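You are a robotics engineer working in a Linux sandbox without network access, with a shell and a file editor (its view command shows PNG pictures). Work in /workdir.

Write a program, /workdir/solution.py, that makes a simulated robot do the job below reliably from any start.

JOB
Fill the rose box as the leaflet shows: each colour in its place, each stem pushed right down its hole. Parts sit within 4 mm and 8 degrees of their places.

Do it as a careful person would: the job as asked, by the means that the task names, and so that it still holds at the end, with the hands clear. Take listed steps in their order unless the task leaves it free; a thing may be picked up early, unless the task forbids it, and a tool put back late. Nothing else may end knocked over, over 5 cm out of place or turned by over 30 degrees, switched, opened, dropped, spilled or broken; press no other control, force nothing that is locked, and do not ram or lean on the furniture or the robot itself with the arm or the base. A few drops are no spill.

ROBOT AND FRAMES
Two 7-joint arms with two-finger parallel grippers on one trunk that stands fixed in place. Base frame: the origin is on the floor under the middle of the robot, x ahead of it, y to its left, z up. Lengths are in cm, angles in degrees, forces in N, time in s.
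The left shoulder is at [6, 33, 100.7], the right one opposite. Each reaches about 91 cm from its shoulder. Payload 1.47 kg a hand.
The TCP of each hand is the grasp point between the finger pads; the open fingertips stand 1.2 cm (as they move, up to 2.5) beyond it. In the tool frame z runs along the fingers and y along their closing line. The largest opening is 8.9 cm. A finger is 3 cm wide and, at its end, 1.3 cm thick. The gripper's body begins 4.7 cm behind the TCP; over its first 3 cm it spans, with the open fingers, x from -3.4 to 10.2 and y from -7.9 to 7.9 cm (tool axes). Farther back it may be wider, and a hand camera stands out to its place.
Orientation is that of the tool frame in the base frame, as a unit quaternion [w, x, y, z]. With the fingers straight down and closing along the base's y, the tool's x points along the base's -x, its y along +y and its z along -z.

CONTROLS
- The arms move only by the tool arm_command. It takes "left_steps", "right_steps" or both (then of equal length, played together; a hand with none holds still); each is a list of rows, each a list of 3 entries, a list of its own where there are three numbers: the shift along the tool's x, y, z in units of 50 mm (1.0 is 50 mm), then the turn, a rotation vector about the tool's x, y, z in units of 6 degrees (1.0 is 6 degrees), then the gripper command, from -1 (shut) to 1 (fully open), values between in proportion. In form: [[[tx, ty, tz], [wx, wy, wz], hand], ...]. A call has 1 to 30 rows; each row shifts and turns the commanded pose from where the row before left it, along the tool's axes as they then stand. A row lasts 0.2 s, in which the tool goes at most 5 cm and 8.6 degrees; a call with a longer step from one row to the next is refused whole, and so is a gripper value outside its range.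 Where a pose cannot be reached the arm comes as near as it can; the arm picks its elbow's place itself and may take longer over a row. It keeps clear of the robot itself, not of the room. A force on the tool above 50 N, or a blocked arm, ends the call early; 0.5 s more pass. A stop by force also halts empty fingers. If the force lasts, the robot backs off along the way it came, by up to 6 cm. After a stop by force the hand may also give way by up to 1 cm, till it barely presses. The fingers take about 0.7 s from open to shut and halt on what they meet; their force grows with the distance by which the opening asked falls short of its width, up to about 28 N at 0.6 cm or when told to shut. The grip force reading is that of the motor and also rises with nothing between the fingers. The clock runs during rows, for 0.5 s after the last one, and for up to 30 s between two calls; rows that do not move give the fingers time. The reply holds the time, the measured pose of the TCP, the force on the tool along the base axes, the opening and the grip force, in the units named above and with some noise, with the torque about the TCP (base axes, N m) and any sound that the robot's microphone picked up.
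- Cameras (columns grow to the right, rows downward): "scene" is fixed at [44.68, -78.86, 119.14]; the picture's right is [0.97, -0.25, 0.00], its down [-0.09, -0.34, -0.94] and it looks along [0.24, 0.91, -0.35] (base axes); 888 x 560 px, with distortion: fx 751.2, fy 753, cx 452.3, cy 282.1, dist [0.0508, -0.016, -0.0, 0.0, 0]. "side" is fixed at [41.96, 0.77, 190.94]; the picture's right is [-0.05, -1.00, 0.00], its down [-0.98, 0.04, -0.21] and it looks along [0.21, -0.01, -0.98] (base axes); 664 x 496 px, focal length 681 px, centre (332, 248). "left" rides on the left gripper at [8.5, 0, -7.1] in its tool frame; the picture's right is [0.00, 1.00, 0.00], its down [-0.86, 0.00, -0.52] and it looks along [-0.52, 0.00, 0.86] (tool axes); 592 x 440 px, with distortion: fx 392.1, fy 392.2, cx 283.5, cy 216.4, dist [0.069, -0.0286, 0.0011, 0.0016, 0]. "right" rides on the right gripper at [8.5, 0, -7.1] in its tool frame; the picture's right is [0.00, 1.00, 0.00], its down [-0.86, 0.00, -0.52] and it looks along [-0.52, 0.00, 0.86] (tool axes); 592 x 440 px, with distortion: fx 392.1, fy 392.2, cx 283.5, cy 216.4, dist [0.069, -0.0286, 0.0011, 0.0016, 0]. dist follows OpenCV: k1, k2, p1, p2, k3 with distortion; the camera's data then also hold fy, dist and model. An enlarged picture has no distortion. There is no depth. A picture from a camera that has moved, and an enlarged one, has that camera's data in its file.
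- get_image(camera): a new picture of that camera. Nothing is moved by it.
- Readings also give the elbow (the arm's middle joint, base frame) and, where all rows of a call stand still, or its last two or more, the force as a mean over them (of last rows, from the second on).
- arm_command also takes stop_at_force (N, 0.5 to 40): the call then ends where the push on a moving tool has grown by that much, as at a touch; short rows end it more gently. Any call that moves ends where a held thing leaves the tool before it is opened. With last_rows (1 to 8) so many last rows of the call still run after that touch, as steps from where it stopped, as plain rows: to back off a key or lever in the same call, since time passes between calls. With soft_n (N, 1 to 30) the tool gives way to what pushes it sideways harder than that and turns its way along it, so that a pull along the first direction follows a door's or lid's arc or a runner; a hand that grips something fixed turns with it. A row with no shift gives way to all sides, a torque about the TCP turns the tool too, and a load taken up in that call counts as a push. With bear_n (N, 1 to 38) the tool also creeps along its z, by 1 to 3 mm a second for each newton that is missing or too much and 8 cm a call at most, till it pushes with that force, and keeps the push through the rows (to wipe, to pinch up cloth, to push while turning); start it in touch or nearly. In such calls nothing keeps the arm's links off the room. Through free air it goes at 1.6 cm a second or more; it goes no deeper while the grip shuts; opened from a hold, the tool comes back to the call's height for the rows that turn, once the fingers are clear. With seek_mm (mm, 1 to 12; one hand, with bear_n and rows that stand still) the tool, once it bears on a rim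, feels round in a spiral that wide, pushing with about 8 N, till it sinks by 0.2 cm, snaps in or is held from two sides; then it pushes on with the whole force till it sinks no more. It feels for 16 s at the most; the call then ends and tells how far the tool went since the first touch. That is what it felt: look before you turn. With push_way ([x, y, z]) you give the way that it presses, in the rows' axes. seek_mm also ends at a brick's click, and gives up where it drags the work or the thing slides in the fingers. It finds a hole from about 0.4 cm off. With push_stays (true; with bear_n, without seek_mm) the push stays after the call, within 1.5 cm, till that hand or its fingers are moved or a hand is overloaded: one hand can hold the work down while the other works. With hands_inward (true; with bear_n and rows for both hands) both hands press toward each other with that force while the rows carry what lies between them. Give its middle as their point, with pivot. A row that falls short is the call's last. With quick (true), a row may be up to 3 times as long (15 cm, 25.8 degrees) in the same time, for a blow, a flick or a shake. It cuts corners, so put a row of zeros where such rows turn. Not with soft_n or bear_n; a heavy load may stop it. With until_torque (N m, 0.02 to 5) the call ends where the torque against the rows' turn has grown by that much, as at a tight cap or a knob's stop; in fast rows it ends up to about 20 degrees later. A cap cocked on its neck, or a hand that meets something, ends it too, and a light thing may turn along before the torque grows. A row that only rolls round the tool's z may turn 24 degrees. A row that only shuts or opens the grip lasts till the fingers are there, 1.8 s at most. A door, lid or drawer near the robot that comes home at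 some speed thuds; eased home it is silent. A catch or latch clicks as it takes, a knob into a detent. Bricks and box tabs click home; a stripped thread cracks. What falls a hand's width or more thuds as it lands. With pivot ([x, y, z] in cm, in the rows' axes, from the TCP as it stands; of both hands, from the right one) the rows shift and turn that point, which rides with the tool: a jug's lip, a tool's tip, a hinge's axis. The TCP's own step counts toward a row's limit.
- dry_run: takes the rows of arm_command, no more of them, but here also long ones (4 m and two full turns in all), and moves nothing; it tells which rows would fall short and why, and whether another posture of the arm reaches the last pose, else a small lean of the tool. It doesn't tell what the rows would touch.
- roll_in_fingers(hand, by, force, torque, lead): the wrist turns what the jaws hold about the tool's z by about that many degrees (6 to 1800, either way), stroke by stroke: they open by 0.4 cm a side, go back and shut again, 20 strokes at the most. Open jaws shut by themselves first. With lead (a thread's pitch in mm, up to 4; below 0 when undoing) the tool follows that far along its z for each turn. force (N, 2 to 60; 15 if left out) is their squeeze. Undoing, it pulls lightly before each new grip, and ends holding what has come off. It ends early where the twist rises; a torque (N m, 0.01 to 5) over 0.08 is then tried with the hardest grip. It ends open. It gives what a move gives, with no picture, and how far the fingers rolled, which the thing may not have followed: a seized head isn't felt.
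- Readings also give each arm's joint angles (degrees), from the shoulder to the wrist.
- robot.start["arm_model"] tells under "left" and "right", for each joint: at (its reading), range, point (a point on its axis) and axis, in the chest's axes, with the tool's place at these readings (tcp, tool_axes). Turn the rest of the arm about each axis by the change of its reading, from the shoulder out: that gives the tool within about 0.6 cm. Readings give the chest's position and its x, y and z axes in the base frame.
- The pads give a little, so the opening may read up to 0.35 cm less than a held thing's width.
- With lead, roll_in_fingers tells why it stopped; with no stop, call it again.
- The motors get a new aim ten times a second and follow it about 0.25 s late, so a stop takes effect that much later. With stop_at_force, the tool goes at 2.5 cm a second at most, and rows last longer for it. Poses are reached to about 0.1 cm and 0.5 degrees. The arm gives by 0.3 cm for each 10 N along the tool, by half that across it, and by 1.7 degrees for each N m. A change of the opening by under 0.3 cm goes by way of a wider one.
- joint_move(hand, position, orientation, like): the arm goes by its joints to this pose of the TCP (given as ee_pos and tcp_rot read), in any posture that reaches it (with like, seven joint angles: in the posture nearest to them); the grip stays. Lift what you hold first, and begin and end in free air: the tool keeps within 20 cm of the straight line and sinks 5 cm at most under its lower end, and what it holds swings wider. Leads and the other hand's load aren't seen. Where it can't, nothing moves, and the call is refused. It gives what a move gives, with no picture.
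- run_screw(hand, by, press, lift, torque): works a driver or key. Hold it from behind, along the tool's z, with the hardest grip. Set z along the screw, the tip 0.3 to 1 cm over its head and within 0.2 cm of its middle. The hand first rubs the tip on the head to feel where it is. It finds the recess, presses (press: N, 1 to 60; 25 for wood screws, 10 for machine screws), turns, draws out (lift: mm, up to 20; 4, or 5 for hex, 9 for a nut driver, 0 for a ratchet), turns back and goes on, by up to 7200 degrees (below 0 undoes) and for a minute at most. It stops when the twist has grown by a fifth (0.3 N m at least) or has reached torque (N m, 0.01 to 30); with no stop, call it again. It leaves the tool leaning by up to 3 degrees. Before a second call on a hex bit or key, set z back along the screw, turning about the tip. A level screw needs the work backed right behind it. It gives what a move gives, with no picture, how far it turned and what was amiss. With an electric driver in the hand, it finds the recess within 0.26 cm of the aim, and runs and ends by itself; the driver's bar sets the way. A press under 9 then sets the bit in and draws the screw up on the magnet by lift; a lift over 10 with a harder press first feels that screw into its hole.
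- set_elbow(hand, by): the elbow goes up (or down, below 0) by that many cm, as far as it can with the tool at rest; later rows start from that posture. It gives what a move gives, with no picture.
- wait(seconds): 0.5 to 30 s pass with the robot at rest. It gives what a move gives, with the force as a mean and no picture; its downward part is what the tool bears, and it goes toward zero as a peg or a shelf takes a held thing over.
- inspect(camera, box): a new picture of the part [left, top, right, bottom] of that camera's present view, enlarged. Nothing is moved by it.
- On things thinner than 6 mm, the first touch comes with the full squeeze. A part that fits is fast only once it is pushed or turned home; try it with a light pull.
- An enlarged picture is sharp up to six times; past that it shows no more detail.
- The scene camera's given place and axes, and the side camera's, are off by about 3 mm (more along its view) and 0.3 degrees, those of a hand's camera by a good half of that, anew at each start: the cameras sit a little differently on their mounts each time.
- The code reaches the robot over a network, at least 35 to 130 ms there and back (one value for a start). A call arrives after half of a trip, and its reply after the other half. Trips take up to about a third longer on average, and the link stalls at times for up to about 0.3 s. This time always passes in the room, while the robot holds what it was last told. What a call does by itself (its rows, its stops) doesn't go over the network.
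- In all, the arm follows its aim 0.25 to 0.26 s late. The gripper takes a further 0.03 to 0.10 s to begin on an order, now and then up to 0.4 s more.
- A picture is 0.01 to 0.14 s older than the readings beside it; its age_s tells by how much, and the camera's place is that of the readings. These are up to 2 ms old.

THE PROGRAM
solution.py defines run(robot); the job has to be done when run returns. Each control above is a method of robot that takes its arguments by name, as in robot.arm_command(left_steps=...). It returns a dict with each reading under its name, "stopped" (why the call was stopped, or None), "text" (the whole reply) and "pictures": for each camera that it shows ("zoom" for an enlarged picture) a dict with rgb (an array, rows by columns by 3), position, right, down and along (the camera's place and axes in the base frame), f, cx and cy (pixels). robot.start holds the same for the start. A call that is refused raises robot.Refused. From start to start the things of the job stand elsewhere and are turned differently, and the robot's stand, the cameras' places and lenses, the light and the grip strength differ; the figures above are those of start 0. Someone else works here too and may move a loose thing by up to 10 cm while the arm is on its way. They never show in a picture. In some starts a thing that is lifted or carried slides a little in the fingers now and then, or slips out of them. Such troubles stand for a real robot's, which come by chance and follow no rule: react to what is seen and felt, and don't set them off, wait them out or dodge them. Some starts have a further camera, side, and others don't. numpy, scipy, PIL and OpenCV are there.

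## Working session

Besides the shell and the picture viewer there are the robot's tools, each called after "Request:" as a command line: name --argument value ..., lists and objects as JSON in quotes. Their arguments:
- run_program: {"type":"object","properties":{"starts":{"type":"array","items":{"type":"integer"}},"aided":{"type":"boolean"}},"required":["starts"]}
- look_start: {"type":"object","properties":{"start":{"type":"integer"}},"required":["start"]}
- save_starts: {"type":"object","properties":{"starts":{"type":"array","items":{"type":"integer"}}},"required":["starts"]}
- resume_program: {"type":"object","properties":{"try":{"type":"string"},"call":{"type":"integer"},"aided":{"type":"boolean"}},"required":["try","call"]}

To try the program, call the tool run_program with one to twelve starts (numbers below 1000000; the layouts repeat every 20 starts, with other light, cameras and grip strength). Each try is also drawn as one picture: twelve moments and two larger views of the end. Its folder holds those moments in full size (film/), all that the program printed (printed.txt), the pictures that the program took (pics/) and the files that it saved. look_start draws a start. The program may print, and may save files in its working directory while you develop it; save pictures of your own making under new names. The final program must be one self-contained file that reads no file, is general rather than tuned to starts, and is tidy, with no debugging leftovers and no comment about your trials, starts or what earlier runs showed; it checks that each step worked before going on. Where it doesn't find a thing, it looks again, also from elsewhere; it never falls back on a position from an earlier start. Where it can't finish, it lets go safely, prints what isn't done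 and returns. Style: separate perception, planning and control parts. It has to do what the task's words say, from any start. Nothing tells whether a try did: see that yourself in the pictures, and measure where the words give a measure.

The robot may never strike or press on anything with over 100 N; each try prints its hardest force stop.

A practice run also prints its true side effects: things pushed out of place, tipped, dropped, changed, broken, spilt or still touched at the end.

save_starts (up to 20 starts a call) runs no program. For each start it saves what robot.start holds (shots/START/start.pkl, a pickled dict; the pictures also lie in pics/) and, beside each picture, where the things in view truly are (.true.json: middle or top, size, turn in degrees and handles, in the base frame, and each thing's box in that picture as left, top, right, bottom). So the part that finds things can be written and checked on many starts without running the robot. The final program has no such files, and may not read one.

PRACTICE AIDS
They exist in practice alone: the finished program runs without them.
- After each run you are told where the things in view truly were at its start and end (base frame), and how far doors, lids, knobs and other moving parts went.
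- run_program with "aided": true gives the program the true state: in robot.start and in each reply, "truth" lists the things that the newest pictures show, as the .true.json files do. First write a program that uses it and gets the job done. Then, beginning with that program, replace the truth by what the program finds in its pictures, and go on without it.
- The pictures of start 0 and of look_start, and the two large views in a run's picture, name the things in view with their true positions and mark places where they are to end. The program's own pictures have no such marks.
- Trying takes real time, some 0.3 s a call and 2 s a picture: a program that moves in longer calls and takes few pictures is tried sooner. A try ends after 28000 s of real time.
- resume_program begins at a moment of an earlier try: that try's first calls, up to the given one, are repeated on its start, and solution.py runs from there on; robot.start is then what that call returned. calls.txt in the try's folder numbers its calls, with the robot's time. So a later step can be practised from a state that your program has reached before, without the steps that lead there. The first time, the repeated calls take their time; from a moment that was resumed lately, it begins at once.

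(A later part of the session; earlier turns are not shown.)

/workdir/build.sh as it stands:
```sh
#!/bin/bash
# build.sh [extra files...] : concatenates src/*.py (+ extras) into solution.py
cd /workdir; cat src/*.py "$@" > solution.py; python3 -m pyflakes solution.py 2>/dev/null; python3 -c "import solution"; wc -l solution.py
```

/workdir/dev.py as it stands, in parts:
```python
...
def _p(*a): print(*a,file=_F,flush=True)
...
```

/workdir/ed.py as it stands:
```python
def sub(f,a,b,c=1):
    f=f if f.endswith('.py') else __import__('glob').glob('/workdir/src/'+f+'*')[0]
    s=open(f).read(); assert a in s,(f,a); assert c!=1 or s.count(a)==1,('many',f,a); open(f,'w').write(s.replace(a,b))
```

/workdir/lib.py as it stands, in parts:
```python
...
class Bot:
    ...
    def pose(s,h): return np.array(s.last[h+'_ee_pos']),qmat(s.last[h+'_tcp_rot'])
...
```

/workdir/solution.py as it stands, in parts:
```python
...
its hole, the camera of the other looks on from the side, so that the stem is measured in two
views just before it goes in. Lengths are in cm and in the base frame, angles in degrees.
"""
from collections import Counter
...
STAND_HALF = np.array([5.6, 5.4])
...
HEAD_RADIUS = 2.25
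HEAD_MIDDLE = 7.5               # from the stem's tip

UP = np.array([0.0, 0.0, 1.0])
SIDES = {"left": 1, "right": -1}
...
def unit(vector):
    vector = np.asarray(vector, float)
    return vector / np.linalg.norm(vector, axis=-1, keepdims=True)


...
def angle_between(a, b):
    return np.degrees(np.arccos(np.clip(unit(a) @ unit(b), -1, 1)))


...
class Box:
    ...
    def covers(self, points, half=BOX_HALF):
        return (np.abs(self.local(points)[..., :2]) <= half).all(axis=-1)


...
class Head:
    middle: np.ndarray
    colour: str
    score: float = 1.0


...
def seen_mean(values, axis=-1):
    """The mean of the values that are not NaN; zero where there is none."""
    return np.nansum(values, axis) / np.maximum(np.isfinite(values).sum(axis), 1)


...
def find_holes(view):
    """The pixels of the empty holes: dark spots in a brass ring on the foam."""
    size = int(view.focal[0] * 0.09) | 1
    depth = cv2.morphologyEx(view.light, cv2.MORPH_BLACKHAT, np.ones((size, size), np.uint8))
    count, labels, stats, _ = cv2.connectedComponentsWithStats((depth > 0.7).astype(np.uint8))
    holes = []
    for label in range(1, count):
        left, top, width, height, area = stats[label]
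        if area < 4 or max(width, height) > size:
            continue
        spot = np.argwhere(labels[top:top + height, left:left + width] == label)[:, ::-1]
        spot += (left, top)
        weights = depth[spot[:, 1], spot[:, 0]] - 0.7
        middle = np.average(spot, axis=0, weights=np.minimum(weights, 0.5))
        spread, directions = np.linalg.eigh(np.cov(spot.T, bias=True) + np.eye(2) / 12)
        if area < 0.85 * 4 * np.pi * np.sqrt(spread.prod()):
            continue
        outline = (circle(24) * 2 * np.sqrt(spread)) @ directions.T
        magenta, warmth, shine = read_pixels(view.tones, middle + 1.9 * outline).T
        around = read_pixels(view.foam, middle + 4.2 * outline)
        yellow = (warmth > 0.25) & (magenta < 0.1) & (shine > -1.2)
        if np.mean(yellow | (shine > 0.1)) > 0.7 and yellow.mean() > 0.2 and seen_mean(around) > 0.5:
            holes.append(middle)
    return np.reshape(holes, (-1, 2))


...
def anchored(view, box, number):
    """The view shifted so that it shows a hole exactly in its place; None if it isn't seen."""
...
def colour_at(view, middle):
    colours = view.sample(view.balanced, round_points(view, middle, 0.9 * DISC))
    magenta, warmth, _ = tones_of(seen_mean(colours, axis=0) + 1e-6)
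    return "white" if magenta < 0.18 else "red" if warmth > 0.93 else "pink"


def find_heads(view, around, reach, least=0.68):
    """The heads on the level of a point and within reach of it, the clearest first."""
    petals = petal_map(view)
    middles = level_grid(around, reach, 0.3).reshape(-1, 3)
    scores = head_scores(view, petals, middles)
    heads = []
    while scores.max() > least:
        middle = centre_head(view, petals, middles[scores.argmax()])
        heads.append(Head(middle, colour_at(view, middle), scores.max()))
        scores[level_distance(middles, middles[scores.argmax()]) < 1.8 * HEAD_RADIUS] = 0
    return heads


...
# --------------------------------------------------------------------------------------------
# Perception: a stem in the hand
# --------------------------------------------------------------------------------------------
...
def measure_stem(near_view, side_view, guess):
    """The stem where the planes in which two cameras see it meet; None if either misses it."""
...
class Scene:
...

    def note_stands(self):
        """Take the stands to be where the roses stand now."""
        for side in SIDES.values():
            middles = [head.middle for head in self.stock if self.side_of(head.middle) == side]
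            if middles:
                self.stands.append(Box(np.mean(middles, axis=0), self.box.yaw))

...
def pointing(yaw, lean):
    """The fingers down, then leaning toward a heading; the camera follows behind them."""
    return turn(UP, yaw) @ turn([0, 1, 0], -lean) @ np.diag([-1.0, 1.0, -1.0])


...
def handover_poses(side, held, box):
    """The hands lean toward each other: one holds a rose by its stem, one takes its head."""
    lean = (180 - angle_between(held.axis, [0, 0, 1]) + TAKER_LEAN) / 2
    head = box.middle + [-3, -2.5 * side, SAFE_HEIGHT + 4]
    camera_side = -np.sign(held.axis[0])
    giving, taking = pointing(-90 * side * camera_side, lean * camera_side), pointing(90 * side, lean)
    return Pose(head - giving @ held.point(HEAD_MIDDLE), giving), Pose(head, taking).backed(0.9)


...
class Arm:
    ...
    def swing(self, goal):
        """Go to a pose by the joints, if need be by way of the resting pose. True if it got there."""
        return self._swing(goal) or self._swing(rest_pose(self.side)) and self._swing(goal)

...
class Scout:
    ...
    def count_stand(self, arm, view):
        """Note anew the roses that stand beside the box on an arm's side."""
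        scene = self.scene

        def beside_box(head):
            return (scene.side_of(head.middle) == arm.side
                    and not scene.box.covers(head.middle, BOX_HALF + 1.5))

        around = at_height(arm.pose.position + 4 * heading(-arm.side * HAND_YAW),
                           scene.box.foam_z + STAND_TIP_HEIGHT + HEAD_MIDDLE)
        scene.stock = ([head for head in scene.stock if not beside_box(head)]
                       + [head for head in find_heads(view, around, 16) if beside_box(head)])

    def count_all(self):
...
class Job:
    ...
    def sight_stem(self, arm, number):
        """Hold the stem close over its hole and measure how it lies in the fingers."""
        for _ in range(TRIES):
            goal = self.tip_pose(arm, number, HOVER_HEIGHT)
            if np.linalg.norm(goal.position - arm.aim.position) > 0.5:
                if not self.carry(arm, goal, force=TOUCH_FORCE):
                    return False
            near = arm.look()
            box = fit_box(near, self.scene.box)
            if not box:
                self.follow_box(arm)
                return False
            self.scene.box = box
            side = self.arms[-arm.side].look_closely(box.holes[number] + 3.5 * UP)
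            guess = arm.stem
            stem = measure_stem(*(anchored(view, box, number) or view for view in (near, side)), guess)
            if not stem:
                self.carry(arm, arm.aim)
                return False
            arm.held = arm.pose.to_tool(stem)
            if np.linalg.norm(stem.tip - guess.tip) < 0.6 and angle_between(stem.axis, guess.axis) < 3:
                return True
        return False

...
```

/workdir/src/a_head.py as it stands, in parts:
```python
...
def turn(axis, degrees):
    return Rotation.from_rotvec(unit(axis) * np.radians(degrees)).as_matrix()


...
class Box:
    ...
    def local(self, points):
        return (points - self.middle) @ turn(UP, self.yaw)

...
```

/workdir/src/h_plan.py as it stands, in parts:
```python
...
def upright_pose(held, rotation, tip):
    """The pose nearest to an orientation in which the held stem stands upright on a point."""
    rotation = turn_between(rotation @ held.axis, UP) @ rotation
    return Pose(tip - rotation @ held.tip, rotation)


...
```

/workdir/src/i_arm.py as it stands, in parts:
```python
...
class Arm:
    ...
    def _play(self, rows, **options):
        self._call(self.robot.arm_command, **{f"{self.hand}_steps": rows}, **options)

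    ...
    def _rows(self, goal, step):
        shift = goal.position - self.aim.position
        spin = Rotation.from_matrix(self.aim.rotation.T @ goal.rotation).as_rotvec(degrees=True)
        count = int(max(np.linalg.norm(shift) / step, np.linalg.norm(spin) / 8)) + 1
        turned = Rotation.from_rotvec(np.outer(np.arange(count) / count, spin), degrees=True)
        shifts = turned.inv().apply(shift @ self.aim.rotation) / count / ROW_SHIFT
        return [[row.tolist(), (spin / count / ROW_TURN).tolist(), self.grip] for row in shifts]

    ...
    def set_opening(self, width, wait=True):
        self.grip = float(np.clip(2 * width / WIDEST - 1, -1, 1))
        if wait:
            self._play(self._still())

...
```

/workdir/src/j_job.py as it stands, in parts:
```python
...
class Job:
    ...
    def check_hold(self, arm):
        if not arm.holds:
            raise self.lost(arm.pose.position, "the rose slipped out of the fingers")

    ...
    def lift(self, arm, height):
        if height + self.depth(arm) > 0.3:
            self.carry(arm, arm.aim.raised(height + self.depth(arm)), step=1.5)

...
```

```bash
cd /workdir && cat rec.sh dev.py x3.py dd.py ed.py && ls runs | tail -8 && ./rec.sh 023 | cut -c1-220 | head -150
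```

```text
#!/bin/bash
for d in runs/$1_*; do echo == $d; awk '/> recover/{c=1} /> choose_rose/{c=0} c' $d/log.txt | grep -v -E "fit_box|> look_for|< look_for|< search_lost|> search_lost|find_heads" | awk '/   T /{k=$0; sub(/   T [0-9]+ /,"",k); if(k==p) next; p=k} /> push_out/{s=1} /< push_out/{s=0} /arm_c|joint/{if(!s) next} {print}' | grep -v -E "measure_stem|> sight_stem|> insert|True|carry_height|bring_over|let_go|> pick_fallen|> hand_over|<! recover|free_hands" | sed 's/~ find_fallen \[\[View#\([0-9]*\)[^>]*>/ff \1/' | cut -c1-150; done


# ===================== development harness =====================
import pickle as _pk, traceback as _tb, time as _time
_LOG=[]; _F=None; _S={'n':0,'truth':None}
def _p(*a): print(*a,file=_F,flush=True)
def _fmt(x):
    if isinstance(x,View): return 'View#%s'%x.picture.get('_n')
    if isinstance(x,Arm): return x.hand
    if isinstance(x,(Job,Scout,Scene)): return ''
    if isinstance(x,(list,tuple)): return '['+' '.join(_fmt(i) for i in x)+']'
    if isinstance(x,Head): return f'{x.colour}{np.round(x.middle,2)}:{x.score:.2f}'
    if isinstance(x,Box): return f'Box{np.round(x.middle,2)}/{x.yaw:.1f}'
    if isinstance(x,Stem): return f'Stem{np.round(x.tip,2)}{np.round(np.degrees(x.axis[:2]),1)}z{x.axis[2]:.2f}'
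    if isinstance(x,Pose): return f'Pose{np.round(x.position,2)}'
    if isinstance(x,dict): return str({k:_fmt(v) for k,v in x.items()})
    if isinstance(x,np.ndarray): return str(np.round(x,2))
    if isinstance(x,float): return '%.2f'%x
    return str(x)
def _wrapf(name):
    if name not in globals(): return
    f=globals()[name]
    def g(*a,**k):
        r=f(*a,**k); _p('   ~',name,_fmt(a[:1]),'->',_fmt(r)); return r
    globals()[name]=g
def _wrapm(cls,name):
    if not hasattr(cls,name): return
    f=getattr(cls,name)
    def g(self,*a,**k):
        _p('>',name,_fmt(a))
        try: r=f(self,*a,**k)
        except Exception as e: _p('<!',name,repr(e)); raise
        if r is not None and _fmt(r): _p('<',name,_fmt(r))
        return r
    setattr(cls,name,g)
class _Proxy:
    def __init__(s,r): s._r=r; s.start=r.start; s.Refused=r.Refused
    def __getattr__(s,name):
        f=getattr(s._r,name)
        def g(**k):
            drop='_before' in globals() and _before(s._r,name,k)
            _S['n']+=1
            n=_S['n']
            try: r=f(**k)
            except s.Refused as e: _p(n,'REFUSED',name,e); raise
            if drop: r=f(**{drop:[[[0,0,0],[0,0,0],-1]]}); _p('DROPPED')
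            if r.get('truth'): _S['truth']=r['truth']
            if name in('get_image','inspect'):
                for p in r['pictures'].values(): p['_n']=n
                a=_S['job'].arms[SIDES[k['camera']]]; sc=_S['job'].scene
                _LOG.append(dict(n=n,hand=k['camera'],zoom=name=='inspect',mount=a.mount,white=a.white,pose=(a.pose.position,a.pose.rotation),box=sc and (sc.box.middle,sc.box.yaw),truth=r.get('truth')))
                if r.get('truth') and name=='get_image':
                    t=[t for t in r['truth'] if t['name'].endswith('rose') and t['tilt']>4]
                    if t: _p('   T',n,[(t['name'][0],t['centre'],t['yaw'],t['tilt']) for t in t])
            elif name=='dry_run': _p(n,'dry_run',r['text'][:300].replace('\n',' '))
            else:
                h=k.get('hand') or ('left' if 'left_steps' in k else 'right')
                snd=[l for l in r['text'].split('\n') if 'sound' in l.lower() or 'heard' in l.lower() or 'thud' in l or 'click' in l]
                st=r.get('stopped'); st=st and ('FORCE' if 'as much as' in st else st[:150])
                _p(n,h[0],name[:5],r['clock'],r[h+'_ee_pos'],'F',r[h+'_ft_force'],'op',r[h+'_opening'],r[h+'_finger_force'],'j',r[h+'_joint angles'] if name=='joint_move' else r[h+'_joint angles'][6],st or '',*snd)
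            return r
        return g
_run=run
def run(robot):
    global _F
    _F=open('log.txt','w'); np.set_printoptions(precision=2,suppress=True,linewidth=200)
    for n in 'fit_box find_box foam_height calibrate find_heads read_leaflet measure_stem head_spin find_fallen seated_head plan_push'.split(): _wrapf(n)
    for n in 'survey search_box search_leaflet choose_rose count_all look_for_fallen search_lost'.split(): _wrapm(Scout,n)
    for n in 'pick bring_over follow_box sight_stem insert let_go fill push_home recover push_out pick_fallen hand_over free_hands put_down'.split(): _wrapm(Job,n)
    _wrapm(Scene,'carry_height')
    init=Scout.__init__
    def init2(self,r): init(self,r); _S['job']=self
    Scout.__init__=init2
    try: _run(_Proxy(robot))
    except Exception: _p(_tb.format_exc()); print(_tb.format_exc()[-600:])
    finally: _pk.dump(_LOG,open('log.pkl','wb'))

# deliberate drops while lifting, carrying or hovering
_D={'rng':None,'todo':None,'mode':None}
_bring=Job.bring_over
def _bring2(self,arm,number):
    if _D['rng'] is None:
        _D['rng']=np.random.default_rng(int(abs(arm.robot.start['left_ee_pos'][0])*1000+arm.robot.start['pictures']['left']['f']*10)+SEED)
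        _D['todo']=set(_D['rng'].choice(8,NDROP,replace=False))
    _D['mode']=_D['rng'].choice(['carry','carry','carry','lift','hover']) if number in _D['todo'] else None
    if _D['mode']: print('drop',number+1,_D['mode'])
    _D['todo'].discard(number)
    _bring(self,arm,number)
    if _D['mode']=='hover':
        _D['mode']=None
        arm.set_opening(5.8); arm.set_opening(0); _p('DROPPED'); self.check_hold(arm)
Job.bring_over=_bring2
def _before(robot,name,k):
    if name!='arm_command' or _D['mode'] not in('carry','lift'): return
    key='left_steps' if 'left_steps' in k else 'right_steps'
    rows=k[key]
    level=np.hypot(*(_S['job'].arms[SIDES[key[:-6]]].aim.rotation@rows[0][0])[:2])>.2
    if rows[0][2]!=-1 or len(rows)<3 or level!=(_D['mode']=='carry'): return
    r=_D['rng'].integers(0,len(rows)-1) if level else len(rows)-_D['rng'].integers(1,3)
    for row in rows[r:]: row[2]=0.3
    del rows[r+3:]
    _D['mode']=None
    return key
SEED=1; NDROP=3
# loader for harness runs
import pickle,glob,re,os,sys,time
from geo import load; from mont import mont
exec(''.join(open(f).read() for f in sorted(glob.glob('/workdir/src/*.py'))))
np.set_printoptions(precision=2,suppress=True,linewidth=170)
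def entries(d):
    L=pickle.load(open(d+'/log.pkl','rb')); fs=[f for f in sorted(glob.glob(d+'/pics/*.png'),key=lambda f:int(os.path.basename(f).split('_')[0])) if not os.path.basename(f).startswith('000_')]
    fs=fs[len(fs)-len(L):]
    for e,f in zip(L,fs): e['file']=f
    return {e['n']:e for e in L}
def view(e): return View(load(e['file']),e['mount'],e['white'])
def sub(f,a,b,c=1):
    f=f if f.endswith('.py') else __import__('glob').glob('/workdir/src/'+f+'*')[0]
    s=open(f).read(); assert a in s,(f,a); assert c!=1 or s.count(a)==1,('many',f,a); open(f,'w').write(s.replace(a,b))
021_start4
021_start6
021_start9
022_start6
023_start11
023_start4
023_start6
023_start9
== runs/023_start11
> recover [7]
   T 146 [('r', [67.3, -15.5, 78.9], -95.0, 26)]
   ff 146 Stem[70.74  7.13 82.82][21.1 44.4]z-0.51
   ff 154 None
> count_all []
> recover [5]
   ff 210 None
> count_all []
> recover [4]
   ff 263 Stem[70.54  6.68 83.1 ][ 26.8 -41.1]z-0.51
   ff 269 None
> count_all []
== runs/023_start4
> recover [1]
   T 41 [('p', [75.3, 15.0, 79.3], -77.0, 180)]
   ff 41 Stem[75.38 14.92 83.46][-3.5  0.8]z-1.00
   ff 47 None
> count_all []
   ff 63 Stem[75.21 14.98 83.58][-2.7 -0.5]z-1.00
   ff 69 None
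   ff 75 None
   ff 83 Stem[75.84 15.86 79.02][-10. -15.]z0.95
   ff 91 None
   ff 97 Stem[75.3  14.9  83.27][-1.4  0.8]z-1.00
   ff 103 None
   ff 109 None
   ff 115 None
   ff 123 None
   ff 129 None
   ff 135 Stem[61.43 22.97 81.52][25.7 48.6]z-0.28
   ff 143 None
   ff 149 None
   ff 155 Stem[74.51 18.04 80.44][ 17.6 -41.9]z-0.61
   ff 161 None
   ff 169 None
   ff 177 None
   ff 185 None
   ff 191 None
   ff 199 None
   ff 207 None
   ff 213 None
> recover [2]
   ff 279 None
> count_all []
> recover [3]
   ff 321 Stem[75.26 14.92 83.48][-2.3  1.1]z-1.00
   ff 327 Stem[75.16 14.99 83.28][ 2.7 -2.6]z-1.00
< pick_fallen left
< hand_over right
> recover [5]
   ff 445 None
> count_all []
   ~ seated_head [View#451] -> white[64.15  2.1  83.42]:1.00
== runs/023_start6
> recover [0]
   ff 61 None
> count_all []
> recover [3]
   T 135 [('p', [68.8, -15.2, 78.9], -98.0, 26)]
   ff 135 None
> count_all []
> recover [3]
   T 167 [('p', [68.9, -15.3, 78.9], -102.0, 27)]
   ff 167 None
> count_all []
> recover [3]
   T 199 [('p', [84.6, -24.9, 75.8], 98.0, 83)]
   ff 199 Stem[ 89.53 -24.33  74.75][-55.8  -8.5]z0.17
   ff 205 Stem[ 88.88 -24.46  75.23][-55.2  -8.9]z0.22
<! pick_fallen Trouble("the fallen rose is out of the fingers' reach")
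> recover [6]
   ff 234 Stem[ 88.75 -24.31  75.14][-55.1 -11. ]z0.20
   ff 238 Stem[ 88.94 -24.41  75.13][-55.1 -10.2]z0.21
<! pick_fallen Trouble("the fallen rose is out of the fingers' reach")
> recover [6]
   ff 258 Stem[ 88.82 -24.44  75.3 ][-55.2 -10.2]z0.20
   ff 264 Stem[ 88.94 -24.39  75.15][-55.2  -9.8]z0.20
<! pick_fallen Trouble("the fallen rose is out of the fingers' reach")
> recover [6]
   ff 283 Stem[ 88.81 -24.48  75.31][-55.1 -10.2]z0.21
   ff 289 Stem[ 89.03 -24.33  74.98][-55.2 -10.1]z0.20
<! pick_fallen Trouble("the fallen rose is out of the fingers' reach")
> recover [6]
   ff 308 Stem[ 88.96 -24.36  75.11][-55.1  -9.9]z0.21
   ff 314 Stem[ 88.92 -24.34  75.1 ][-55.1 -10.1]z0.21
<! pick_fallen Trouble("the fallen rose is out of the fingers' reach")
> recover [4]
   ff 380 Stem[ 88.91 -24.26  75.14][-55.3 -10.8]z0.18
   ff 384 Stem[ 89.01 -24.36  75.13][-55.2 -10.9]z0.19
<! pick_fallen Trouble("the fallen rose is out of the fingers' reach")
> recover [6]
   ff 415 Stem[ 88.86 -24.31  75.19][-54.9 -11.5]z0.21
   ff 419 Stem[ 89.04 -24.33  75.04][-55.3 -10.2]z0.20
<! pick_fallen Trouble("the fallen rose is out of the fingers' reach")
> recover [6]
   ff 438 Stem[ 89.02 -24.34  75.08][-55.3  -9.7]z0.20
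   ff 444 Stem[ 88.9  -24.39  75.21][-55.3 -10. ]z0.20
<! pick_fallen Trouble("the fallen rose is out of the fingers' reach")
> recover [6]
   ff 464 Stem[ 88.98 -24.34  75.17][-55.2 -10.6]z0.19
   ff 470 Stem[ 89.   -24.32  74.97][-55.2  -9. ]z0.22
<! pick_fallen Trouble("the fallen rose is out of the fingers' reach")
> recover [6]
   ff 490 Stem[ 89.   -24.31  75.08][-55.2 -10. ]z0.20
   ff 496 Stem[ 88.91 -24.33  75.09][-55.  -10.4]z0.21
<! pick_fallen Trouble("the fallen rose is out of the fingers' reach")
== runs/023_start9
> recover [0]
   ff 60 None
> count_all []
> recover [3]
   T 136 [('p', [82.7, -57.6, 75.8], 38.0, 83)]
   ff 136 None
> count_all []
   ff 153 None
   ff 159 None
   ff 165 None
   ff 173 None
   ff 181 None
   ff 189 None
   ff 195 None
   ff 203 Stem[74.58  8.72 81.41][34.5 40.7]z-0.36
   ff 211 None
   ff 219 None
   ff 227 None
   ff 235 None
   ff 243 Stem[77.97 12.33 81.66][  1.5 -57.1]z-0.09
   ff 249 None
   ff 257 Stem[ 79.51 -59.07  78.96][40.9 12.1]z-0.67
   ff 263 None
   ff 269 None
   ff 275 Stem[75.77  8.87 80.5 ][ 37.3 -39.9]z-0.30
   ff 281 None
   ff 289 None
   ff 297 None
   ff 303 Stem[74.95 10.14 81.22][ 21.6 -50.9]z-0.26
   ff 309 None
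> recover [6]
   ff 340 None
> count_all []
   ff 357 None
   ff 363 Stem[72.99  7.11 82.95][25.9 38.8]z-0.58
   ff 371 None
   ff 379 None
   ff 387 None
   ff 395 None
   ff 403 None
   ff 409 None
   ff 417 Stem[70.52 -4.81 82.89][44.2 25.3]z-0.46
```

```bash
cd /workdir && awk '/^DROPPED/{c++} c>=2' runs/023_start6/log.txt | sed -n 1,125p | cut -c1-200
```

```text
DROPPED
127 r arm_c 154.2 [67.96, -9.51, 92.12] F [0.5, -1.0, 0.0] op 0.0 21.4 j 155.5 
<! bring_over Trouble('the rose slipped out of the fingers')
> free_hands []
128 l arm_c 155.2 [51.44, 7.32, 96.22] F [0.6, 0.3, -0.1] op 8.89 0.0 j 127.2 
129 l arm_c 155.9 [51.43, 7.3, 96.2] F [0.0, -0.5, -0.7] op 8.89 0.0 j 127.2 
130 r arm_c 157.1 [67.93, -9.62, 95.76] F [-0.4, -0.3, 0.4] op 0.0 21.2 j 155.2 
131 r arm_c 158.4 [67.92, -9.61, 95.77] F [0.5, 1.0, 0.2] op 8.88 0.1 j 155.2 
> recover [3]
> search_lost [[67.96 -9.51 92.12] pink]
> look_for_fallen [Stem[67.96 -9.51 86.07][-0. -0.]z-1.00 pink]
132 l arm_c 159.6 [51.47, 7.34, 100.02] F [0.4, -0.5, 0.3] op 8.89 0.0 j 130.8 
133 l joint 161.0 [49.98, 30.01, 103.02] F [-0.5, 0.3, -0.4] op 8.89 0.0 j [-22.6, -16.3, 19.1, 125.4, 19.4, 61.4, 121.1] 
134 r arm_c 162.9 [61.9, -13.39, 96.13] F [0.1, 0.2, 0.2] op 8.88 0.0 j 163.2 
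   T 135 [('p', [68.8, -15.2, 78.9], -98.0, 26)]
136 r arm_c 164.3 [64.03, -17.62, 96.24] F [-0.7, 0.1, -0.3] op 8.88 0.2 j 130.1 
   T 137 [('p', [68.8, -15.2, 78.9], -98.0, 26)]
138 r arm_c 165.5 [65.94, -11.34, 96.05] F [-1.4, 0.2, -0.5] op 8.88 0.1 j 145.6 
   T 139 [('p', [68.8, -15.2, 78.9], -98.0, 26)]
   ~ find_fallen [[View#135 View#137 View#139]] -> None
> count_all []
140 r arm_c 169.0 [66.06, -11.38, 100.1] F [0.0, 0.6, 0.7] op 8.88 0.0 j 145.0 
141 r joint 171.2 [49.93, -30.03, 103.0] F [0.9, 0.3, 0.0] op 8.88 0.0 j [-17.6, -15.9, 14.7, 125.5, 17.8, 61.1, 122.1] 
142 l arm_c 173.4 [63.98, 7.67, 97.08] F [0.2, -0.6, 0.2] op 8.89 0.1 j 164.4 
   T 143 [('p', [68.8, -15.2, 78.9], -98.0, 26)]
   ~ fit_box [View#143] -> Box[64.9   0.04 81.07]/-0.1
144 l arm_c 175.4 [58.85, 25.98, 102.23] F [0.9, -0.5, -0.1] op 8.89 0.0 j 141.2 
   T 145 [('p', [68.8, -15.2, 78.9], -98.0, 26)]
   ~ find_heads [View#145] -> [pink[69.02 27.51 82.77]:1.00 red[68.63  8.83 82.77]:0.99 white[68.96 19.96 82.77]:0.93]
146 l joint 177.2 [50.0, 30.0, 102.99] F [1.1, 1.0, -0.2] op 8.89 0.0 j [-19.8, -16.0, 16.7, 125.5, 18.5, 61.1, 122.0] 
147 r arm_c 179.4 [64.32, -7.49, 97.51] F [0.1, 0.3, -0.8] op 8.88 0.1 j 163.9 
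   T 148 [('p', [68.8, -15.2, 78.9], -98.0, 26)]
   ~ fit_box [View#148] -> Box[64.9   0.07 81.07]/-0.1
149 r arm_c 181.5 [59.12, -25.98, 102.08] F [-1.0, 0.0, 0.3] op 8.88 0.1 j 140.8 
   T 150 [('p', [68.8, -15.2, 78.9], -98.0, 26)]
   ~ find_heads [View#150] -> [red[ 60.96 -27.63  82.77]:1.00 pink[ 68.9  -27.57  82.77]:1.00 pink[ 67.99 -17.45  82.77]:0.99]
151 r joint 183.9 [50.09, -29.97, 103.04] F [-0.3, 0.4, -0.3] op 8.88 0.1 j [-20.2, -15.6, 17.0, 124.9, 18.3, 61.6, 121.8] 
> choose_rose [3]
< choose_rose pink[ 67.99 -17.45  82.77]:0.99
> pick [pink[ 67.99 -17.45  82.77]:0.99 3]
152 r arm_c 186.7 [68.24, -17.26, 93.39] F [-0.6, -0.3, 0.3] op 5.94 0.0 j 146.4 
153 l arm_c 188.8 [51.35, 7.05, 94.55] F [-0.5, -0.1, 0.8] op 8.89 0.2 j 125.2 
   T 154 [('p', [68.8, -15.2, 78.9], -98.0, 26)]
   ~ find_heads [View#154] -> [pink[ 68.16 -17.33  82.77]:1.00]
155 r arm_c 190.9 [68.32, -17.37, 89.09] F [-0.3, -0.1, 0.1] op 5.94 0.0 j 146.0 
156 r arm_c 193.4 [68.05, -17.27, 84.99] F [0.6, 0.4, -0.2] op 5.94 0.1 j 145.9 
157 r arm_c 194.4 [68.16, -17.25, 84.48] F [-0.1, -0.1, 0.7] op 5.94 0.1 j 145.9 
158 r arm_c 196.1 [68.24, -17.31, 84.63] F [0.6, -0.2, 2.8] op 3.46 27.8 j 145.8 
159 r arm_c 197.3 [68.11, -17.28, 84.51] F [-0.1, 0.1, -0.3] op 5.91 0.1 j 146.1 
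<! pick Trouble('the pink rose could not be gripped')
> free_hands []
160 l arm_c 198.2 [51.39, 6.98, 96.09] F [0.7, -0.9, -1.2] op 8.89 0.0 j 127.4 
161 l arm_c 199.0 [51.39, 6.97, 96.08] F [-0.7, -0.4, -0.2] op 8.89 0.1 j 127.4 
162 r arm_c 200.9 [68.1, -17.29, 96.01] F [0.3, -0.4, 0.4] op 5.91 0.1 j 146.5 
163 r arm_c 201.9 [68.1, -17.29, 96.0] F [-0.2, 0.0, 0.1] op 8.87 0.1 j 146.5 
> recover [3]
> search_lost [[ 67.99 -17.45  82.77] pink]
> look_for_fallen [Stem[ 67.99 -17.45  86.07][-0. -0.]z-1.00 pink]
164 l arm_c 203.1 [51.55, 7.02, 99.97] F [-0.1, -1.1, -0.5] op 8.89 0.0 j 131.4 
165 l joint 204.5 [50.01, 30.0, 103.07] F [-0.6, -0.3, 1.4] op 8.89 0.1 j [-18.5, -15.9, 15.5, 125.4, 18.0, 61.1, 122.2] 
166 r arm_c 206.4 [62.02, -21.64, 96.08] F [0.2, -0.4, -0.2] op 8.87 0.1 j 151.5 
   T 167 [('p', [68.9, -15.3, 78.9], -102.0, 27)]
168 r arm_c 207.8 [64.02, -25.56, 96.17] F [0.8, 0.2, -1.1] op 8.87 0.0 j 120.3 
   T 169 [('p', [68.9, -15.3, 78.9], -102.0, 27)]
170 r arm_c 209.2 [66.05, -19.49, 96.13] F [0.5, -0.3, -0.3] op 8.87 0.1 j 138.0 
   T 171 [('p', [68.9, -15.3, 78.9], -102.0, 27)]
   ~ find_fallen [[View#167 View#169 View#171]] -> None
> count_all []
172 r arm_c 212.8 [65.92, -19.28, 99.95] F [-1.0, 0.0, -0.9] op 8.87 0.1 j 138.6 
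173 r joint 214.6 [49.98, -29.97, 103.01] F [0.7, 0.3, 0.4] op 8.87 0.1 j [-21.4, -16.3, 18.1, 125.6, 19.0, 61.1, 121.5] 
174 l arm_c 216.8 [63.92, 7.32, 97.25] F [0.7, 0.9, 0.4] op 8.89 0.1 j 163.7 
   T 175 [('p', [68.9, -15.3, 78.9], -102.0, 27)]
   ~ fit_box [View#175] -> Box[64.91  0.01 81.07]/-0.0
176 l arm_c 218.9 [59.44, 26.21, 101.76] F [0.4, 0.0, -0.2] op 8.89 0.1 j 141.0 
   T 177 [('p', [68.9, -15.3, 78.9], -102.0, 27)]
   ~ find_heads [View#177] -> [pink[68.99 27.45 82.77]:1.00 red[68.59  8.76 82.77]:0.99 white[68.95 19.93 82.77]:0.95]
178 l joint 220.8 [49.94, 30.03, 102.97] F [-1.1, 0.0, -0.7] op 8.89 0.1 j [-21.9, -16.1, 18.4, 125.3, 19.1, 61.5, 121.4] 
179 r arm_c 223.1 [64.15, -7.46, 97.27] F [0.7, 0.2, 0.0] op 8.87 0.0 j 164.2 
   T 180 [('p', [68.9, -15.3, 78.9], -102.0, 27)]
   ~ fit_box [View#180] -> Box[64.83  0.05 81.07]/-0.1
181 r arm_c 225.1 [59.28, -25.99, 102.19] F [0.7, 0.4, -0.4] op 8.87 0.0 j 141.0 
   T 182 [('p', [68.9, -15.3, 78.9], -102.0, 27)]
   ~ find_heads [View#182] -> [pink[ 68.85 -27.64  82.77]:1.00 red[ 60.96 -27.66  82.77]:1.00 pink[ 68.38 -17.54  82.77]:0.99]
183 r joint 227.0 [49.97, -29.97, 102.98] F [-0.9, -0.1, -1.2] op 8.87 0.0 j [-21.0, -16.0, 17.8, 125.4, 18.8, 61.4, 121.7] 
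> choose_rose [3]
< choose_rose pink[ 68.38 -17.54  82.77]:0.99
> pick [pink[ 68.38 -17.54  82.77]:0.99 3]
184 r arm_c 229.3 [68.28, -17.29, 93.26] F [0.1, -0.3, 0.4] op 5.99 0.1 j 146.7 
185 l arm_c 231.4 [51.39, 7.0, 94.58] F [-0.5, -0.1, 0.4] op 8.89 0.1 j 124.5 
   T 186 [('p', [68.9, -15.3, 78.9], -102.0, 27)]
   ~ find_heads [View#186] -> [pink[ 68.61 -17.42  82.77]:0.98]
187 r arm_c 232.8 [68.32, -17.25, 88.78] F [-0.2, 0.3, 0.6] op 5.99 0.0 j 146.6 
188 r arm_c 235.1 [68.74, -17.57, 85.14] F [-1.2, -0.3, -0.4] op 5.99 0.0 j 146.0 
189 r arm_c 236.1 [68.62, -17.54, 84.62] F [-0.3, 1.0, -0.6] op 5.99 0.2 j 146.0 
190 r arm_c 237.4 [68.68, -17.54, 84.61] F [0.7, -0.5, 0.2] op 0.01 22.8 j 146.0 
191 r arm_c 238.6 [68.68, -17.54, 84.6] F [0.2, 0.6, 1.0] op 6.04 0.1 j 146.0 
<! pick Trouble('the pink rose could not be gripped')
> free_hands []
192 l arm_c 239.6 [51.3, 7.08, 96.01] F [-0.1, -0.2, 0.4] op 8.89 0.1 j 126.2 
193 l arm_c 240.3 [51.29, 7.06, 96.0] F [0.2, 0.3, 0.0] op 8.89 0.2 j 126.2 
194 r arm_c 242.3 [68.62, -17.35, 96.11] F [-0.3, 0.5, 0.2] op 6.04 0.1 j 145.9 
195 r arm_c 243.4 [68.62, -17.35, 96.12] F [0.1, -0.1, 0.5] op 8.84 0.2 j 145.9 
> recover [3]
> search_lost [[ 68.38 -17.54  82.77] pink]
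> look_for_fallen [Stem[ 68.38 -17.54  86.07][-0. -0.]z-1.00 pink]
196 l arm_c 244.6 [51.33, 7.08, 100.01] F [-0.8, -0.2, 0.7] op 8.89 0.1 j 130.5 
197 l joint 246.1 [50.04, 30.04, 103.0] F [-0.9, 0.4, 0.0] op 8.89 0.0 j [-20.4, -15.9, 17.1, 125.4, 18.8, 61.2, 121.7] 
198 r arm_c 248.1 [62.33, -21.62, 96.23] F [0.0, -0.2, -0.6] op 8.84 0.1 j 151.3 
   T 199 [('p', [84.6, -24.9, 75.8], 98.0, 83)]
200 r arm_c 249.5 [64.37, -25.62, 96.13] F [-0.8, 0.2, 0.1] op 8.84 0.1 j 121.2 
   T 201 [('p', [84.6, -24.9, 75.8], 98.0, 83)]
202 r arm_c 250.9 [66.61, -19.59, 96.05] F [0.5, -0.7, 1.4] op 8.84 0.1 j 138.4 
   T 203 [('p', [84.6, -24.9, 75.8], 98.0, 83)]
   ~ find_fallen [[View#199 View#201 View#203]] -> Stem[ 89.53 -24.33  74.75][-55.8  -8.5]z0.17
204 r arm_c 254.8 [75.13, -32.41, 96.22] F [-0.2, 0.2, -0.4] op 8.84 0.1 j 142.9 
   T 205 [('p', [84.6, -24.9, 75.8], 98.0, 83)]
206 r arm_c 256.3 [73.24, -22.35, 96.4] F [0.5, 0.4, 0.5] op 8.84 0.0 j 155.9 
   T 207 [('p', [84.6, -24.9, 75.8], 98.0, 83)]
   ~ find_fallen [[View#205 View#207]] -> Stem[ 88.88 -24.46  75.23][-55.2  -8.9]z0.22
< look_for_fallen Stem[ 88.88 -24.46  75.23][-55.2  -8.9]z0.22
< search_lost Stem[ 88.88 -24.46  75.23][-55.2  -8.9]z0.22
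> pick_fallen [Stem[ 88.88 -24.46  75.23][-55.2  -8.9]z0.22]
<! pick_fallen Trouble("the fallen rose is out of the fingers' reach")
<! recover Trouble("the fallen rose is out of the fingers' reach")
> free_hands []
```

```bash
cd /workdir && cat runs/023_start6/printed.txt; ls runs/023_start6; cat runs/023_start11/printed.txt; awk '/^DROPPED/{c++} c>=1' runs/023_start11/log.txt | sed -n 1,70p | cut -c1-200
```

```text
drop 1 lift
Hole 1: the rose slipped out of the fingers.
drop 4 carry
Hole 4: the rose slipped out of the fingers.
Hole 4: the pink rose could not be gripped.
Hole 4: the pink rose could not be gripped.
Hole 4: the fallen rose is out of the fingers' reach.
Hole 7: the fallen rose is out of the fingers' reach.
Hole 7: the pink rose is no longer where it stood.
Hole 7: the fallen rose is out of the fingers' reach.
Hole 7: the pink rose is no longer where it stood.
Hole 7: the fallen rose is out of the fingers' reach.
Hole 7: the pink rose is no longer where it stood.
Hole 7: the fallen rose is out of the fingers' reach.
Hole 7: the pink rose is no longer where it stood.
Hole 5: the fallen rose is out of the fingers' reach.
Hole 7: the fallen rose is out of the fingers' reach.
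Hole 7: the pink rose is no longer where it stood.
Hole 7: the fallen rose is out of the fingers' reach.
Hole 7: the pink rose is no longer where it stood.
Hole 7: the fallen rose is out of the fingers' reach.
Hole 7: the pink rose is no longer where it stood.
Hole 7: the fallen rose is out of the fingers' reach.
Hole 7: the pink rose is no longer where it stood.
Not done: holes 7
calls.txt
film
film.png
log.pkl
log.txt
pics
printed.txt
solution.py
drop 8 carry
Hole 8: the rose slipped out of the fingers.
drop 6 carry
Hole 6: the rose slipped out of the fingers.
drop 5 carry
Hole 5: the rose slipped out of the fingers.
The box is filled.
DROPPED
138 r arm_c 161.8 [67.16, -9.82, 92.23] F [-0.3, -0.3, -0.4] op 0.0 22.9 j 146.2 
<! bring_over Trouble('the rose slipped out of the fingers')
> free_hands []
139 l arm_c 162.8 [56.09, 7.07, 95.99] F [0.0, 0.8, 0.4] op 8.87 0.0 j 132.6 
140 l arm_c 163.5 [56.08, 7.04, 95.96] F [1.0, -0.1, 0.3] op 8.87 0.0 j 132.6 
141 r arm_c 164.7 [67.06, -9.79, 95.99] F [-0.4, -0.1, 1.0] op 0.0 22.7 j 146.6 
142 r arm_c 166.0 [67.06, -9.78, 95.99] F [-0.7, 0.1, 1.0] op 8.9 0.1 j 146.6 
> recover [7]
> search_lost [[67.16 -9.82 92.23] red]
> look_for_fallen [Stem[67.16 -9.82 85.95][-0. -0.]z-1.00 red]
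143 l arm_c 167.4 [56.14, 7.0, 99.91] F [0.1, 0.6, 0.3] op 8.87 0.1 j 134.3 
144 l joint 168.8 [50.02, 30.1, 103.03] F [-0.1, -0.2, -0.2] op 8.87 0.1 j [-21.4, -16.1, 17.9, 125.5, 19.2, 61.2, 121.1] 
145 r arm_c 171.3 [61.2, -13.79, 95.94] F [0.3, 0.2, -0.1] op 8.9 0.0 j 159.9 
   T 146 [('r', [67.3, -15.5, 78.9], -95.0, 26)]
147 r arm_c 172.7 [63.17, -17.75, 96.06] F [-0.3, -0.4, -0.2] op 8.9 0.0 j 126.9 
   T 148 [('r', [67.3, -15.5, 78.9], -95.0, 26)]
149 r arm_c 174.0 [65.2, -11.81, 95.92] F [-0.5, -0.5, 0.6] op 8.9 0.1 j 143.4 
   T 150 [('r', [67.3, -15.5, 78.9], -95.0, 26)]
   ~ find_fallen [[View#146 View#148 View#150]] -> Stem[70.74  7.13 82.82][21.1 44.4]z-0.51
151 r arm_c 177.6 [65.21, -11.77, 99.93] F [0.1, 0.5, 0.1] op 8.9 0.0 j 143.1 
152 r joint 179.5 [49.96, -30.05, 102.98] F [-0.5, 0.2, -1.2] op 8.9 0.0 j [-16.8, -15.6, 14.0, 125.3, 17.3, 61.1, 122.9] 
153 l arm_c 182.5 [67.72, 9.05, 96.02] F [0.7, -0.2, -0.5] op 8.87 0.0 j 172.8 
   T 154 [('r', [67.3, -15.5, 78.9], -95.0, 26)]
155 l arm_c 183.8 [61.63, 13.07, 96.02] F [0.6, 0.1, 0.6] op 8.87 0.1 j 165.9 
   T 156 [('r', [67.3, -15.5, 78.9], -95.0, 26)]
157 l arm_c 185.4 [69.65, 13.11, 95.87] F [0.3, 0.0, 0.3] op 8.87 0.1 j 145.2 
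   T 158 [('r', [67.3, -15.5, 78.9], -95.0, 26)]
   ~ find_fallen [[View#154 View#156 View#158]] -> None
> count_all []
159 l arm_c 188.5 [68.54, 7.62, 97.0] F [-0.2, 0.7, -0.4] op 8.87 0.0 j 162.1 
   T 160 [('r', [67.3, -15.5, 78.9], -95.0, 26)]
   ~ fit_box [View#160] -> Box[69.57  0.16 80.95]/4.4
161 l arm_c 190.6 [64.0, 26.13, 101.92] F [-0.4, 0.5, -0.3] op 8.87 0.2 j 143.6 
   T 162 [('r', [67.3, -15.5, 78.9], -95.0, 26)]
   ~ find_heads [View#162] -> [pink[71.55 27.81 82.65]:1.00 red[72.71  9.01 82.65]:0.96 white[72.02 20.28 82.65]:0.87]
163 l joint 192.7 [50.0, 30.06, 103.0] F [-0.2, 0.0, 0.2] op 8.87 0.0 j [-19.6, -15.9, 16.5, 125.4, 18.1, 61.2, 122.0] 
164 r arm_c 195.2 [68.62, -7.37, 96.94] F [0.1, -0.5, 0.4] op 8.9 0.1 j 161.7 
   T 165 [('r', [67.3, -15.5, 78.9], -95.0, 26)]
   ~ fit_box [View#165] -> Box[69.55  0.09 80.95]/4.3
166 r arm_c 197.2 [64.1, -25.97, 101.89] F [0.2, -0.2, 0.2] op 8.9 0.0 j 143.2 
   T 167 [('r', [67.3, -15.5, 78.9], -95.0, 26)]
   ~ find_heads [View#167] -> [red[ 66.82 -17.53  82.65]:1.00 pink[73.98 -8.61 82.65]:1.00]
168 r joint 199.3 [49.96, -30.0, 102.97] F [0.4, -0.4, 0.4] op 8.9 0.0 j [-19.4, -15.8, 16.2, 125.3, 18.3, 61.4, 122.2] 
> choose_rose [7]
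< choose_rose red[ 66.82 -17.53  82.65]:1.00
> pick [red[ 66.82 -17.53  82.65]:1.00 7]
169 r arm_c 201.4 [66.86, -17.51, 93.4] F [-0.4, 0.2, 0.1] op 5.96 0.1 j 141.2 
170 l arm_c 203.6 [56.18, 7.11, 94.49] F [-0.1, 0.5, -0.3] op 8.87 0.0 j 129.6 
   T 171 [('r', [67.3, -15.5, 78.9], -95.0, 26)]
   ~ find_heads [View#171] -> [red[ 66.72 -17.54  82.65]:0.99]
172 r arm_c 204.8 [66.71, -17.5, 88.83] F [0.5, -0.8, 0.0] op 5.96 0.1 j 140.8 
173 r arm_c 207.2 [66.72, -17.59, 84.86] F [0.9, 0.2, -0.3] op 5.96 0.1 j 140.5 
174 r arm_c 208.2 [66.71, -17.49, 84.39] F [0.3, 0.3, 0.0] op 5.96 0.0 j 140.5 
175 r arm_c 209.6 [66.75, -17.52, 84.47] F [0.0, -0.6, 2.3] op 3.69 27.7 j 140.5 
< pick right
> bring_over [right 7]
> carry_height [[ 66.71 -17.49  75.19] [67.08 -9.72 80.95]]
< carry_height 2.00
176 r arm_c 211.6 [66.69, -17.52, 92.12] F [-0.5, -0.1, -0.7] op 3.69 27.5 j 141.2 
177 r arm_c 212.9 [67.1, -9.77, 92.2] F [-0.9, -0.4, -0.7] op 3.69 28.2 j 149.7 
> sight_stem [right 7]
   T 178 [('r', [67.7, -7.8, 86.6], -90.0, 26)]
   ~ fit_box [View#178] -> Box[69.54  0.07 80.95]/4.3
   T 179 [('r', [67.7, -7.8, 86.5], -90.0, 26)]
   ~ measure_stem [View#178] -> Stem[67.43 -5.87 82.27][  2.1 -24.4]z0.90
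181 r arm_c 215.3 [66.35, -9.11, 93.56] F [0.5, -0.9, -1.0] op 3.69 27.3 j 164.4 
   ~ fit_box [View#182] -> Box[69.6   0.05 80.95]/4.3
   ~ measure_stem [View#182] -> Stem[67.14 -9.8  83.02][0.6 0.1]z1.00
< sight_stem True
```

```bash
cd /workdir && cp -r src src_v2 && python3 - <<'E'
from ed import sub
# a rose that leans between box and stand has its head lower
sub('a_','''HEAD_MIDDLE = 7.5               # from the stem's tip
''','''HEAD_MIDDLE = 7.5               # from the stem's tip
LEANING_SAG = 0.9               # a rose that leans against a stand has its head so much lower
''')
sub('h_','''    def note_stands(self):''','''    def off_the_stands(self, point):
        return not any(stand.covers(point, STAND_HALF) for stand in self.stands)

    def note_stands(self):''')
sub('j_','''        scene.stock = ([head for head in scene.stock if not beside_box(head)]
                       + [head for head in find_heads(view, around, 16) if beside_box(head)])
''','''        scene.stock = [head for head in scene.stock if not beside_box(head)]
        for head in filter(beside_box, find_heads(view, around, 16)):
            leans = bool(scene.stands) and scene.off_the_stands(head.middle)
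            scene.stock.append(Head(head.middle - leans * LEANING_SAG * UP, head.colour))
''')
# tidying
sub('a_','''views just before it goes in. Lengths are in cm and in the base frame, angles in degrees.
''','''views just before it goes in. A rose that gets away is looked for, picked up where it lies
and set into its hole.

The parts are, in this order: dimensions, geometry, perception, planning and control.
Lengths are in cm and in the base frame, angles in degrees, forces in N.
''')
sub('a_','''    return vector / np.linalg.norm(vector, axis=-1, keepdims=True)''','''    return vector / np.maximum(np.linalg.norm(vector, axis=-1, keepdims=True), 1e-9)''')
sub('a_','''    colour: str
    score: float = 1.0
''','''    colour: str
''')
sub('d_','''Head(middle, colour_at(view, middle), scores.max())''','''Head(middle, colour_at(view, middle))''')
sub('c_','''        if np.mean(yellow | (shine > 0.1)) > 0.7 and yellow.mean() > 0.2 and seen_mean(around) > 0.5:
''','''        brass = np.mean(yellow | (shine > 0.1)) > 0.7 and yellow.mean() > 0.2
        if brass and seen_mean(around) > 0.5:
''')
sub('f_','# Perception: a stem in the hand','# Perception: a rose in the hand')
sub('h_','''    giving, taking = pointing(-90 * side * camera_side, lean * camera_side), pointing(90 * side, lean)
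''','''    giving = pointing(-90 * side * camera_side, lean * camera_side)
    taking = pointing(90 * side, lean)
''')
sub('i_','''"""Go to a pose by the joints, if need be by way of the resting pose. True if it got there."""''','''"""Go to a pose by the joints, if need be by the resting pose. True if it got there."""''')
sub('j_','''            stem = measure_stem(*(anchored(view, box, number) or view for view in (near, side)), guess)
''','''            near, side = (anchored(view, box, number) or view for view in (near, side))
            stem = measure_stem(near, side, guess)
''')
sub('j_','''            if np.linalg.norm(stem.tip - guess.tip) < 0.6 and angle_between(stem.axis, guess.axis) < 3:
''','''            shift = np.linalg.norm(stem.tip - guess.tip)
            if shift < 0.6 and angle_between(stem.axis, guess.axis) < 3:
''')
sub('dev.py',''':{x.score:.2f}''','')
E
awk 'length>100{print FILENAME": "FNR": "length}' src/*.py; ./build.sh; python3 -m pycodestyle --max-line-length=100 solution.py 2>&1 | head; cat x5.py
```

```text
1506 solution.py
python3.13: No module named pycodestyle

def _run(robot):
    arms = {side: Arm(robot, hand) for hand, side in SIDES.items()}
    job=Job(arms); sc=job.scene
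    rng=np.random.default_rng(int(abs(robot.start['left_ee_pos'][0])*1000+robot.start['pictures']['left']['f']*10))
    for k,number in enumerate(FILLING_ORDER[:4]):
        if True:
            head=job.scout.choose_rose(number); arm=job.pick(head,number); job.lift(arm,2); arms[-arm.side].retire()
            d=rng.choice([-1,1]); x=-d*rng.uniform(5,8)
            tip=sc.box.middle+turn(UP,sc.box.yaw)@[x,arm.side*15.8,0]
            R=working_rotation(arm.side,sc.box.yaw)
            arm.move(upright_pose(arm.held,R,tip+2*UP))
            R=turn(heading(sc.box.yaw+90),d*rng.uniform(8,20))@R
            arm.move(Pose(tip+2*UP-R@arm.held.tip,R)); arm.move(Pose(tip-5.6*UP-R@arm.held.tip,R),force=4)
            arm.set_opening(7); arm.rise(95); robot.wait(seconds=1)
            job.lost_at=sc.box.holes[number]+11*UP
            print('gap',number,d,round(x,1))
        ok=job.fill(number); print(number,ok)
        job.lost_at=None; sc.open_holes.remove(number)
        sc.stock=[h for h in sc.stock if level_distance(h.middle,sc.box.seats[number])>HEAD_RADIUS]
        if not ok or len(sc.stock)!=len(sc.open_holes): break
```

```bash
cd /workdir && cat > x6.py <<'E'

# deliberate drops with the tip over the gap
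_D={'rng':None,'todo':None}
_bring=Job.bring_over
def _bring2(self,arm,number):
    if _D['rng'] is None:
        _D['rng']=np.random.default_rng(int(abs(arm.robot.start['left_ee_pos'][0])*1000+arm.robot.start['pictures']['left']['f']*10)+SEED)
        _D['todo']=set(_D['rng'].choice(8,NDROP,replace=False))
    if number in _D['todo']:
        _D['todo'].discard(number); box=self.scene.first_box
        self.lift(arm,2)
        tip=box.middle+turn(UP,box.yaw)@[_D['rng'].uniform(-3.5,3.5),arm.side*_D['rng'].uniform(14.3,16.3),0]
        rows=arm._rows(upright_pose(arm.held,arm.aim.rotation,tip+2*UP),3); arm._play(rows); arm.aim=arm.pose
        print('drop',number+1,np.round(box.local(tip),1))
        arm.set_opening(5.8); arm.set_opening(0); _p('DROPPED'); self.check_hold(arm)
    _bring(self,arm,number)
Job.bring_over=_bring2
SEED=1; NDROP=3
E
./build.sh dev.py x6.py
```

```text
1600 solution.py
```

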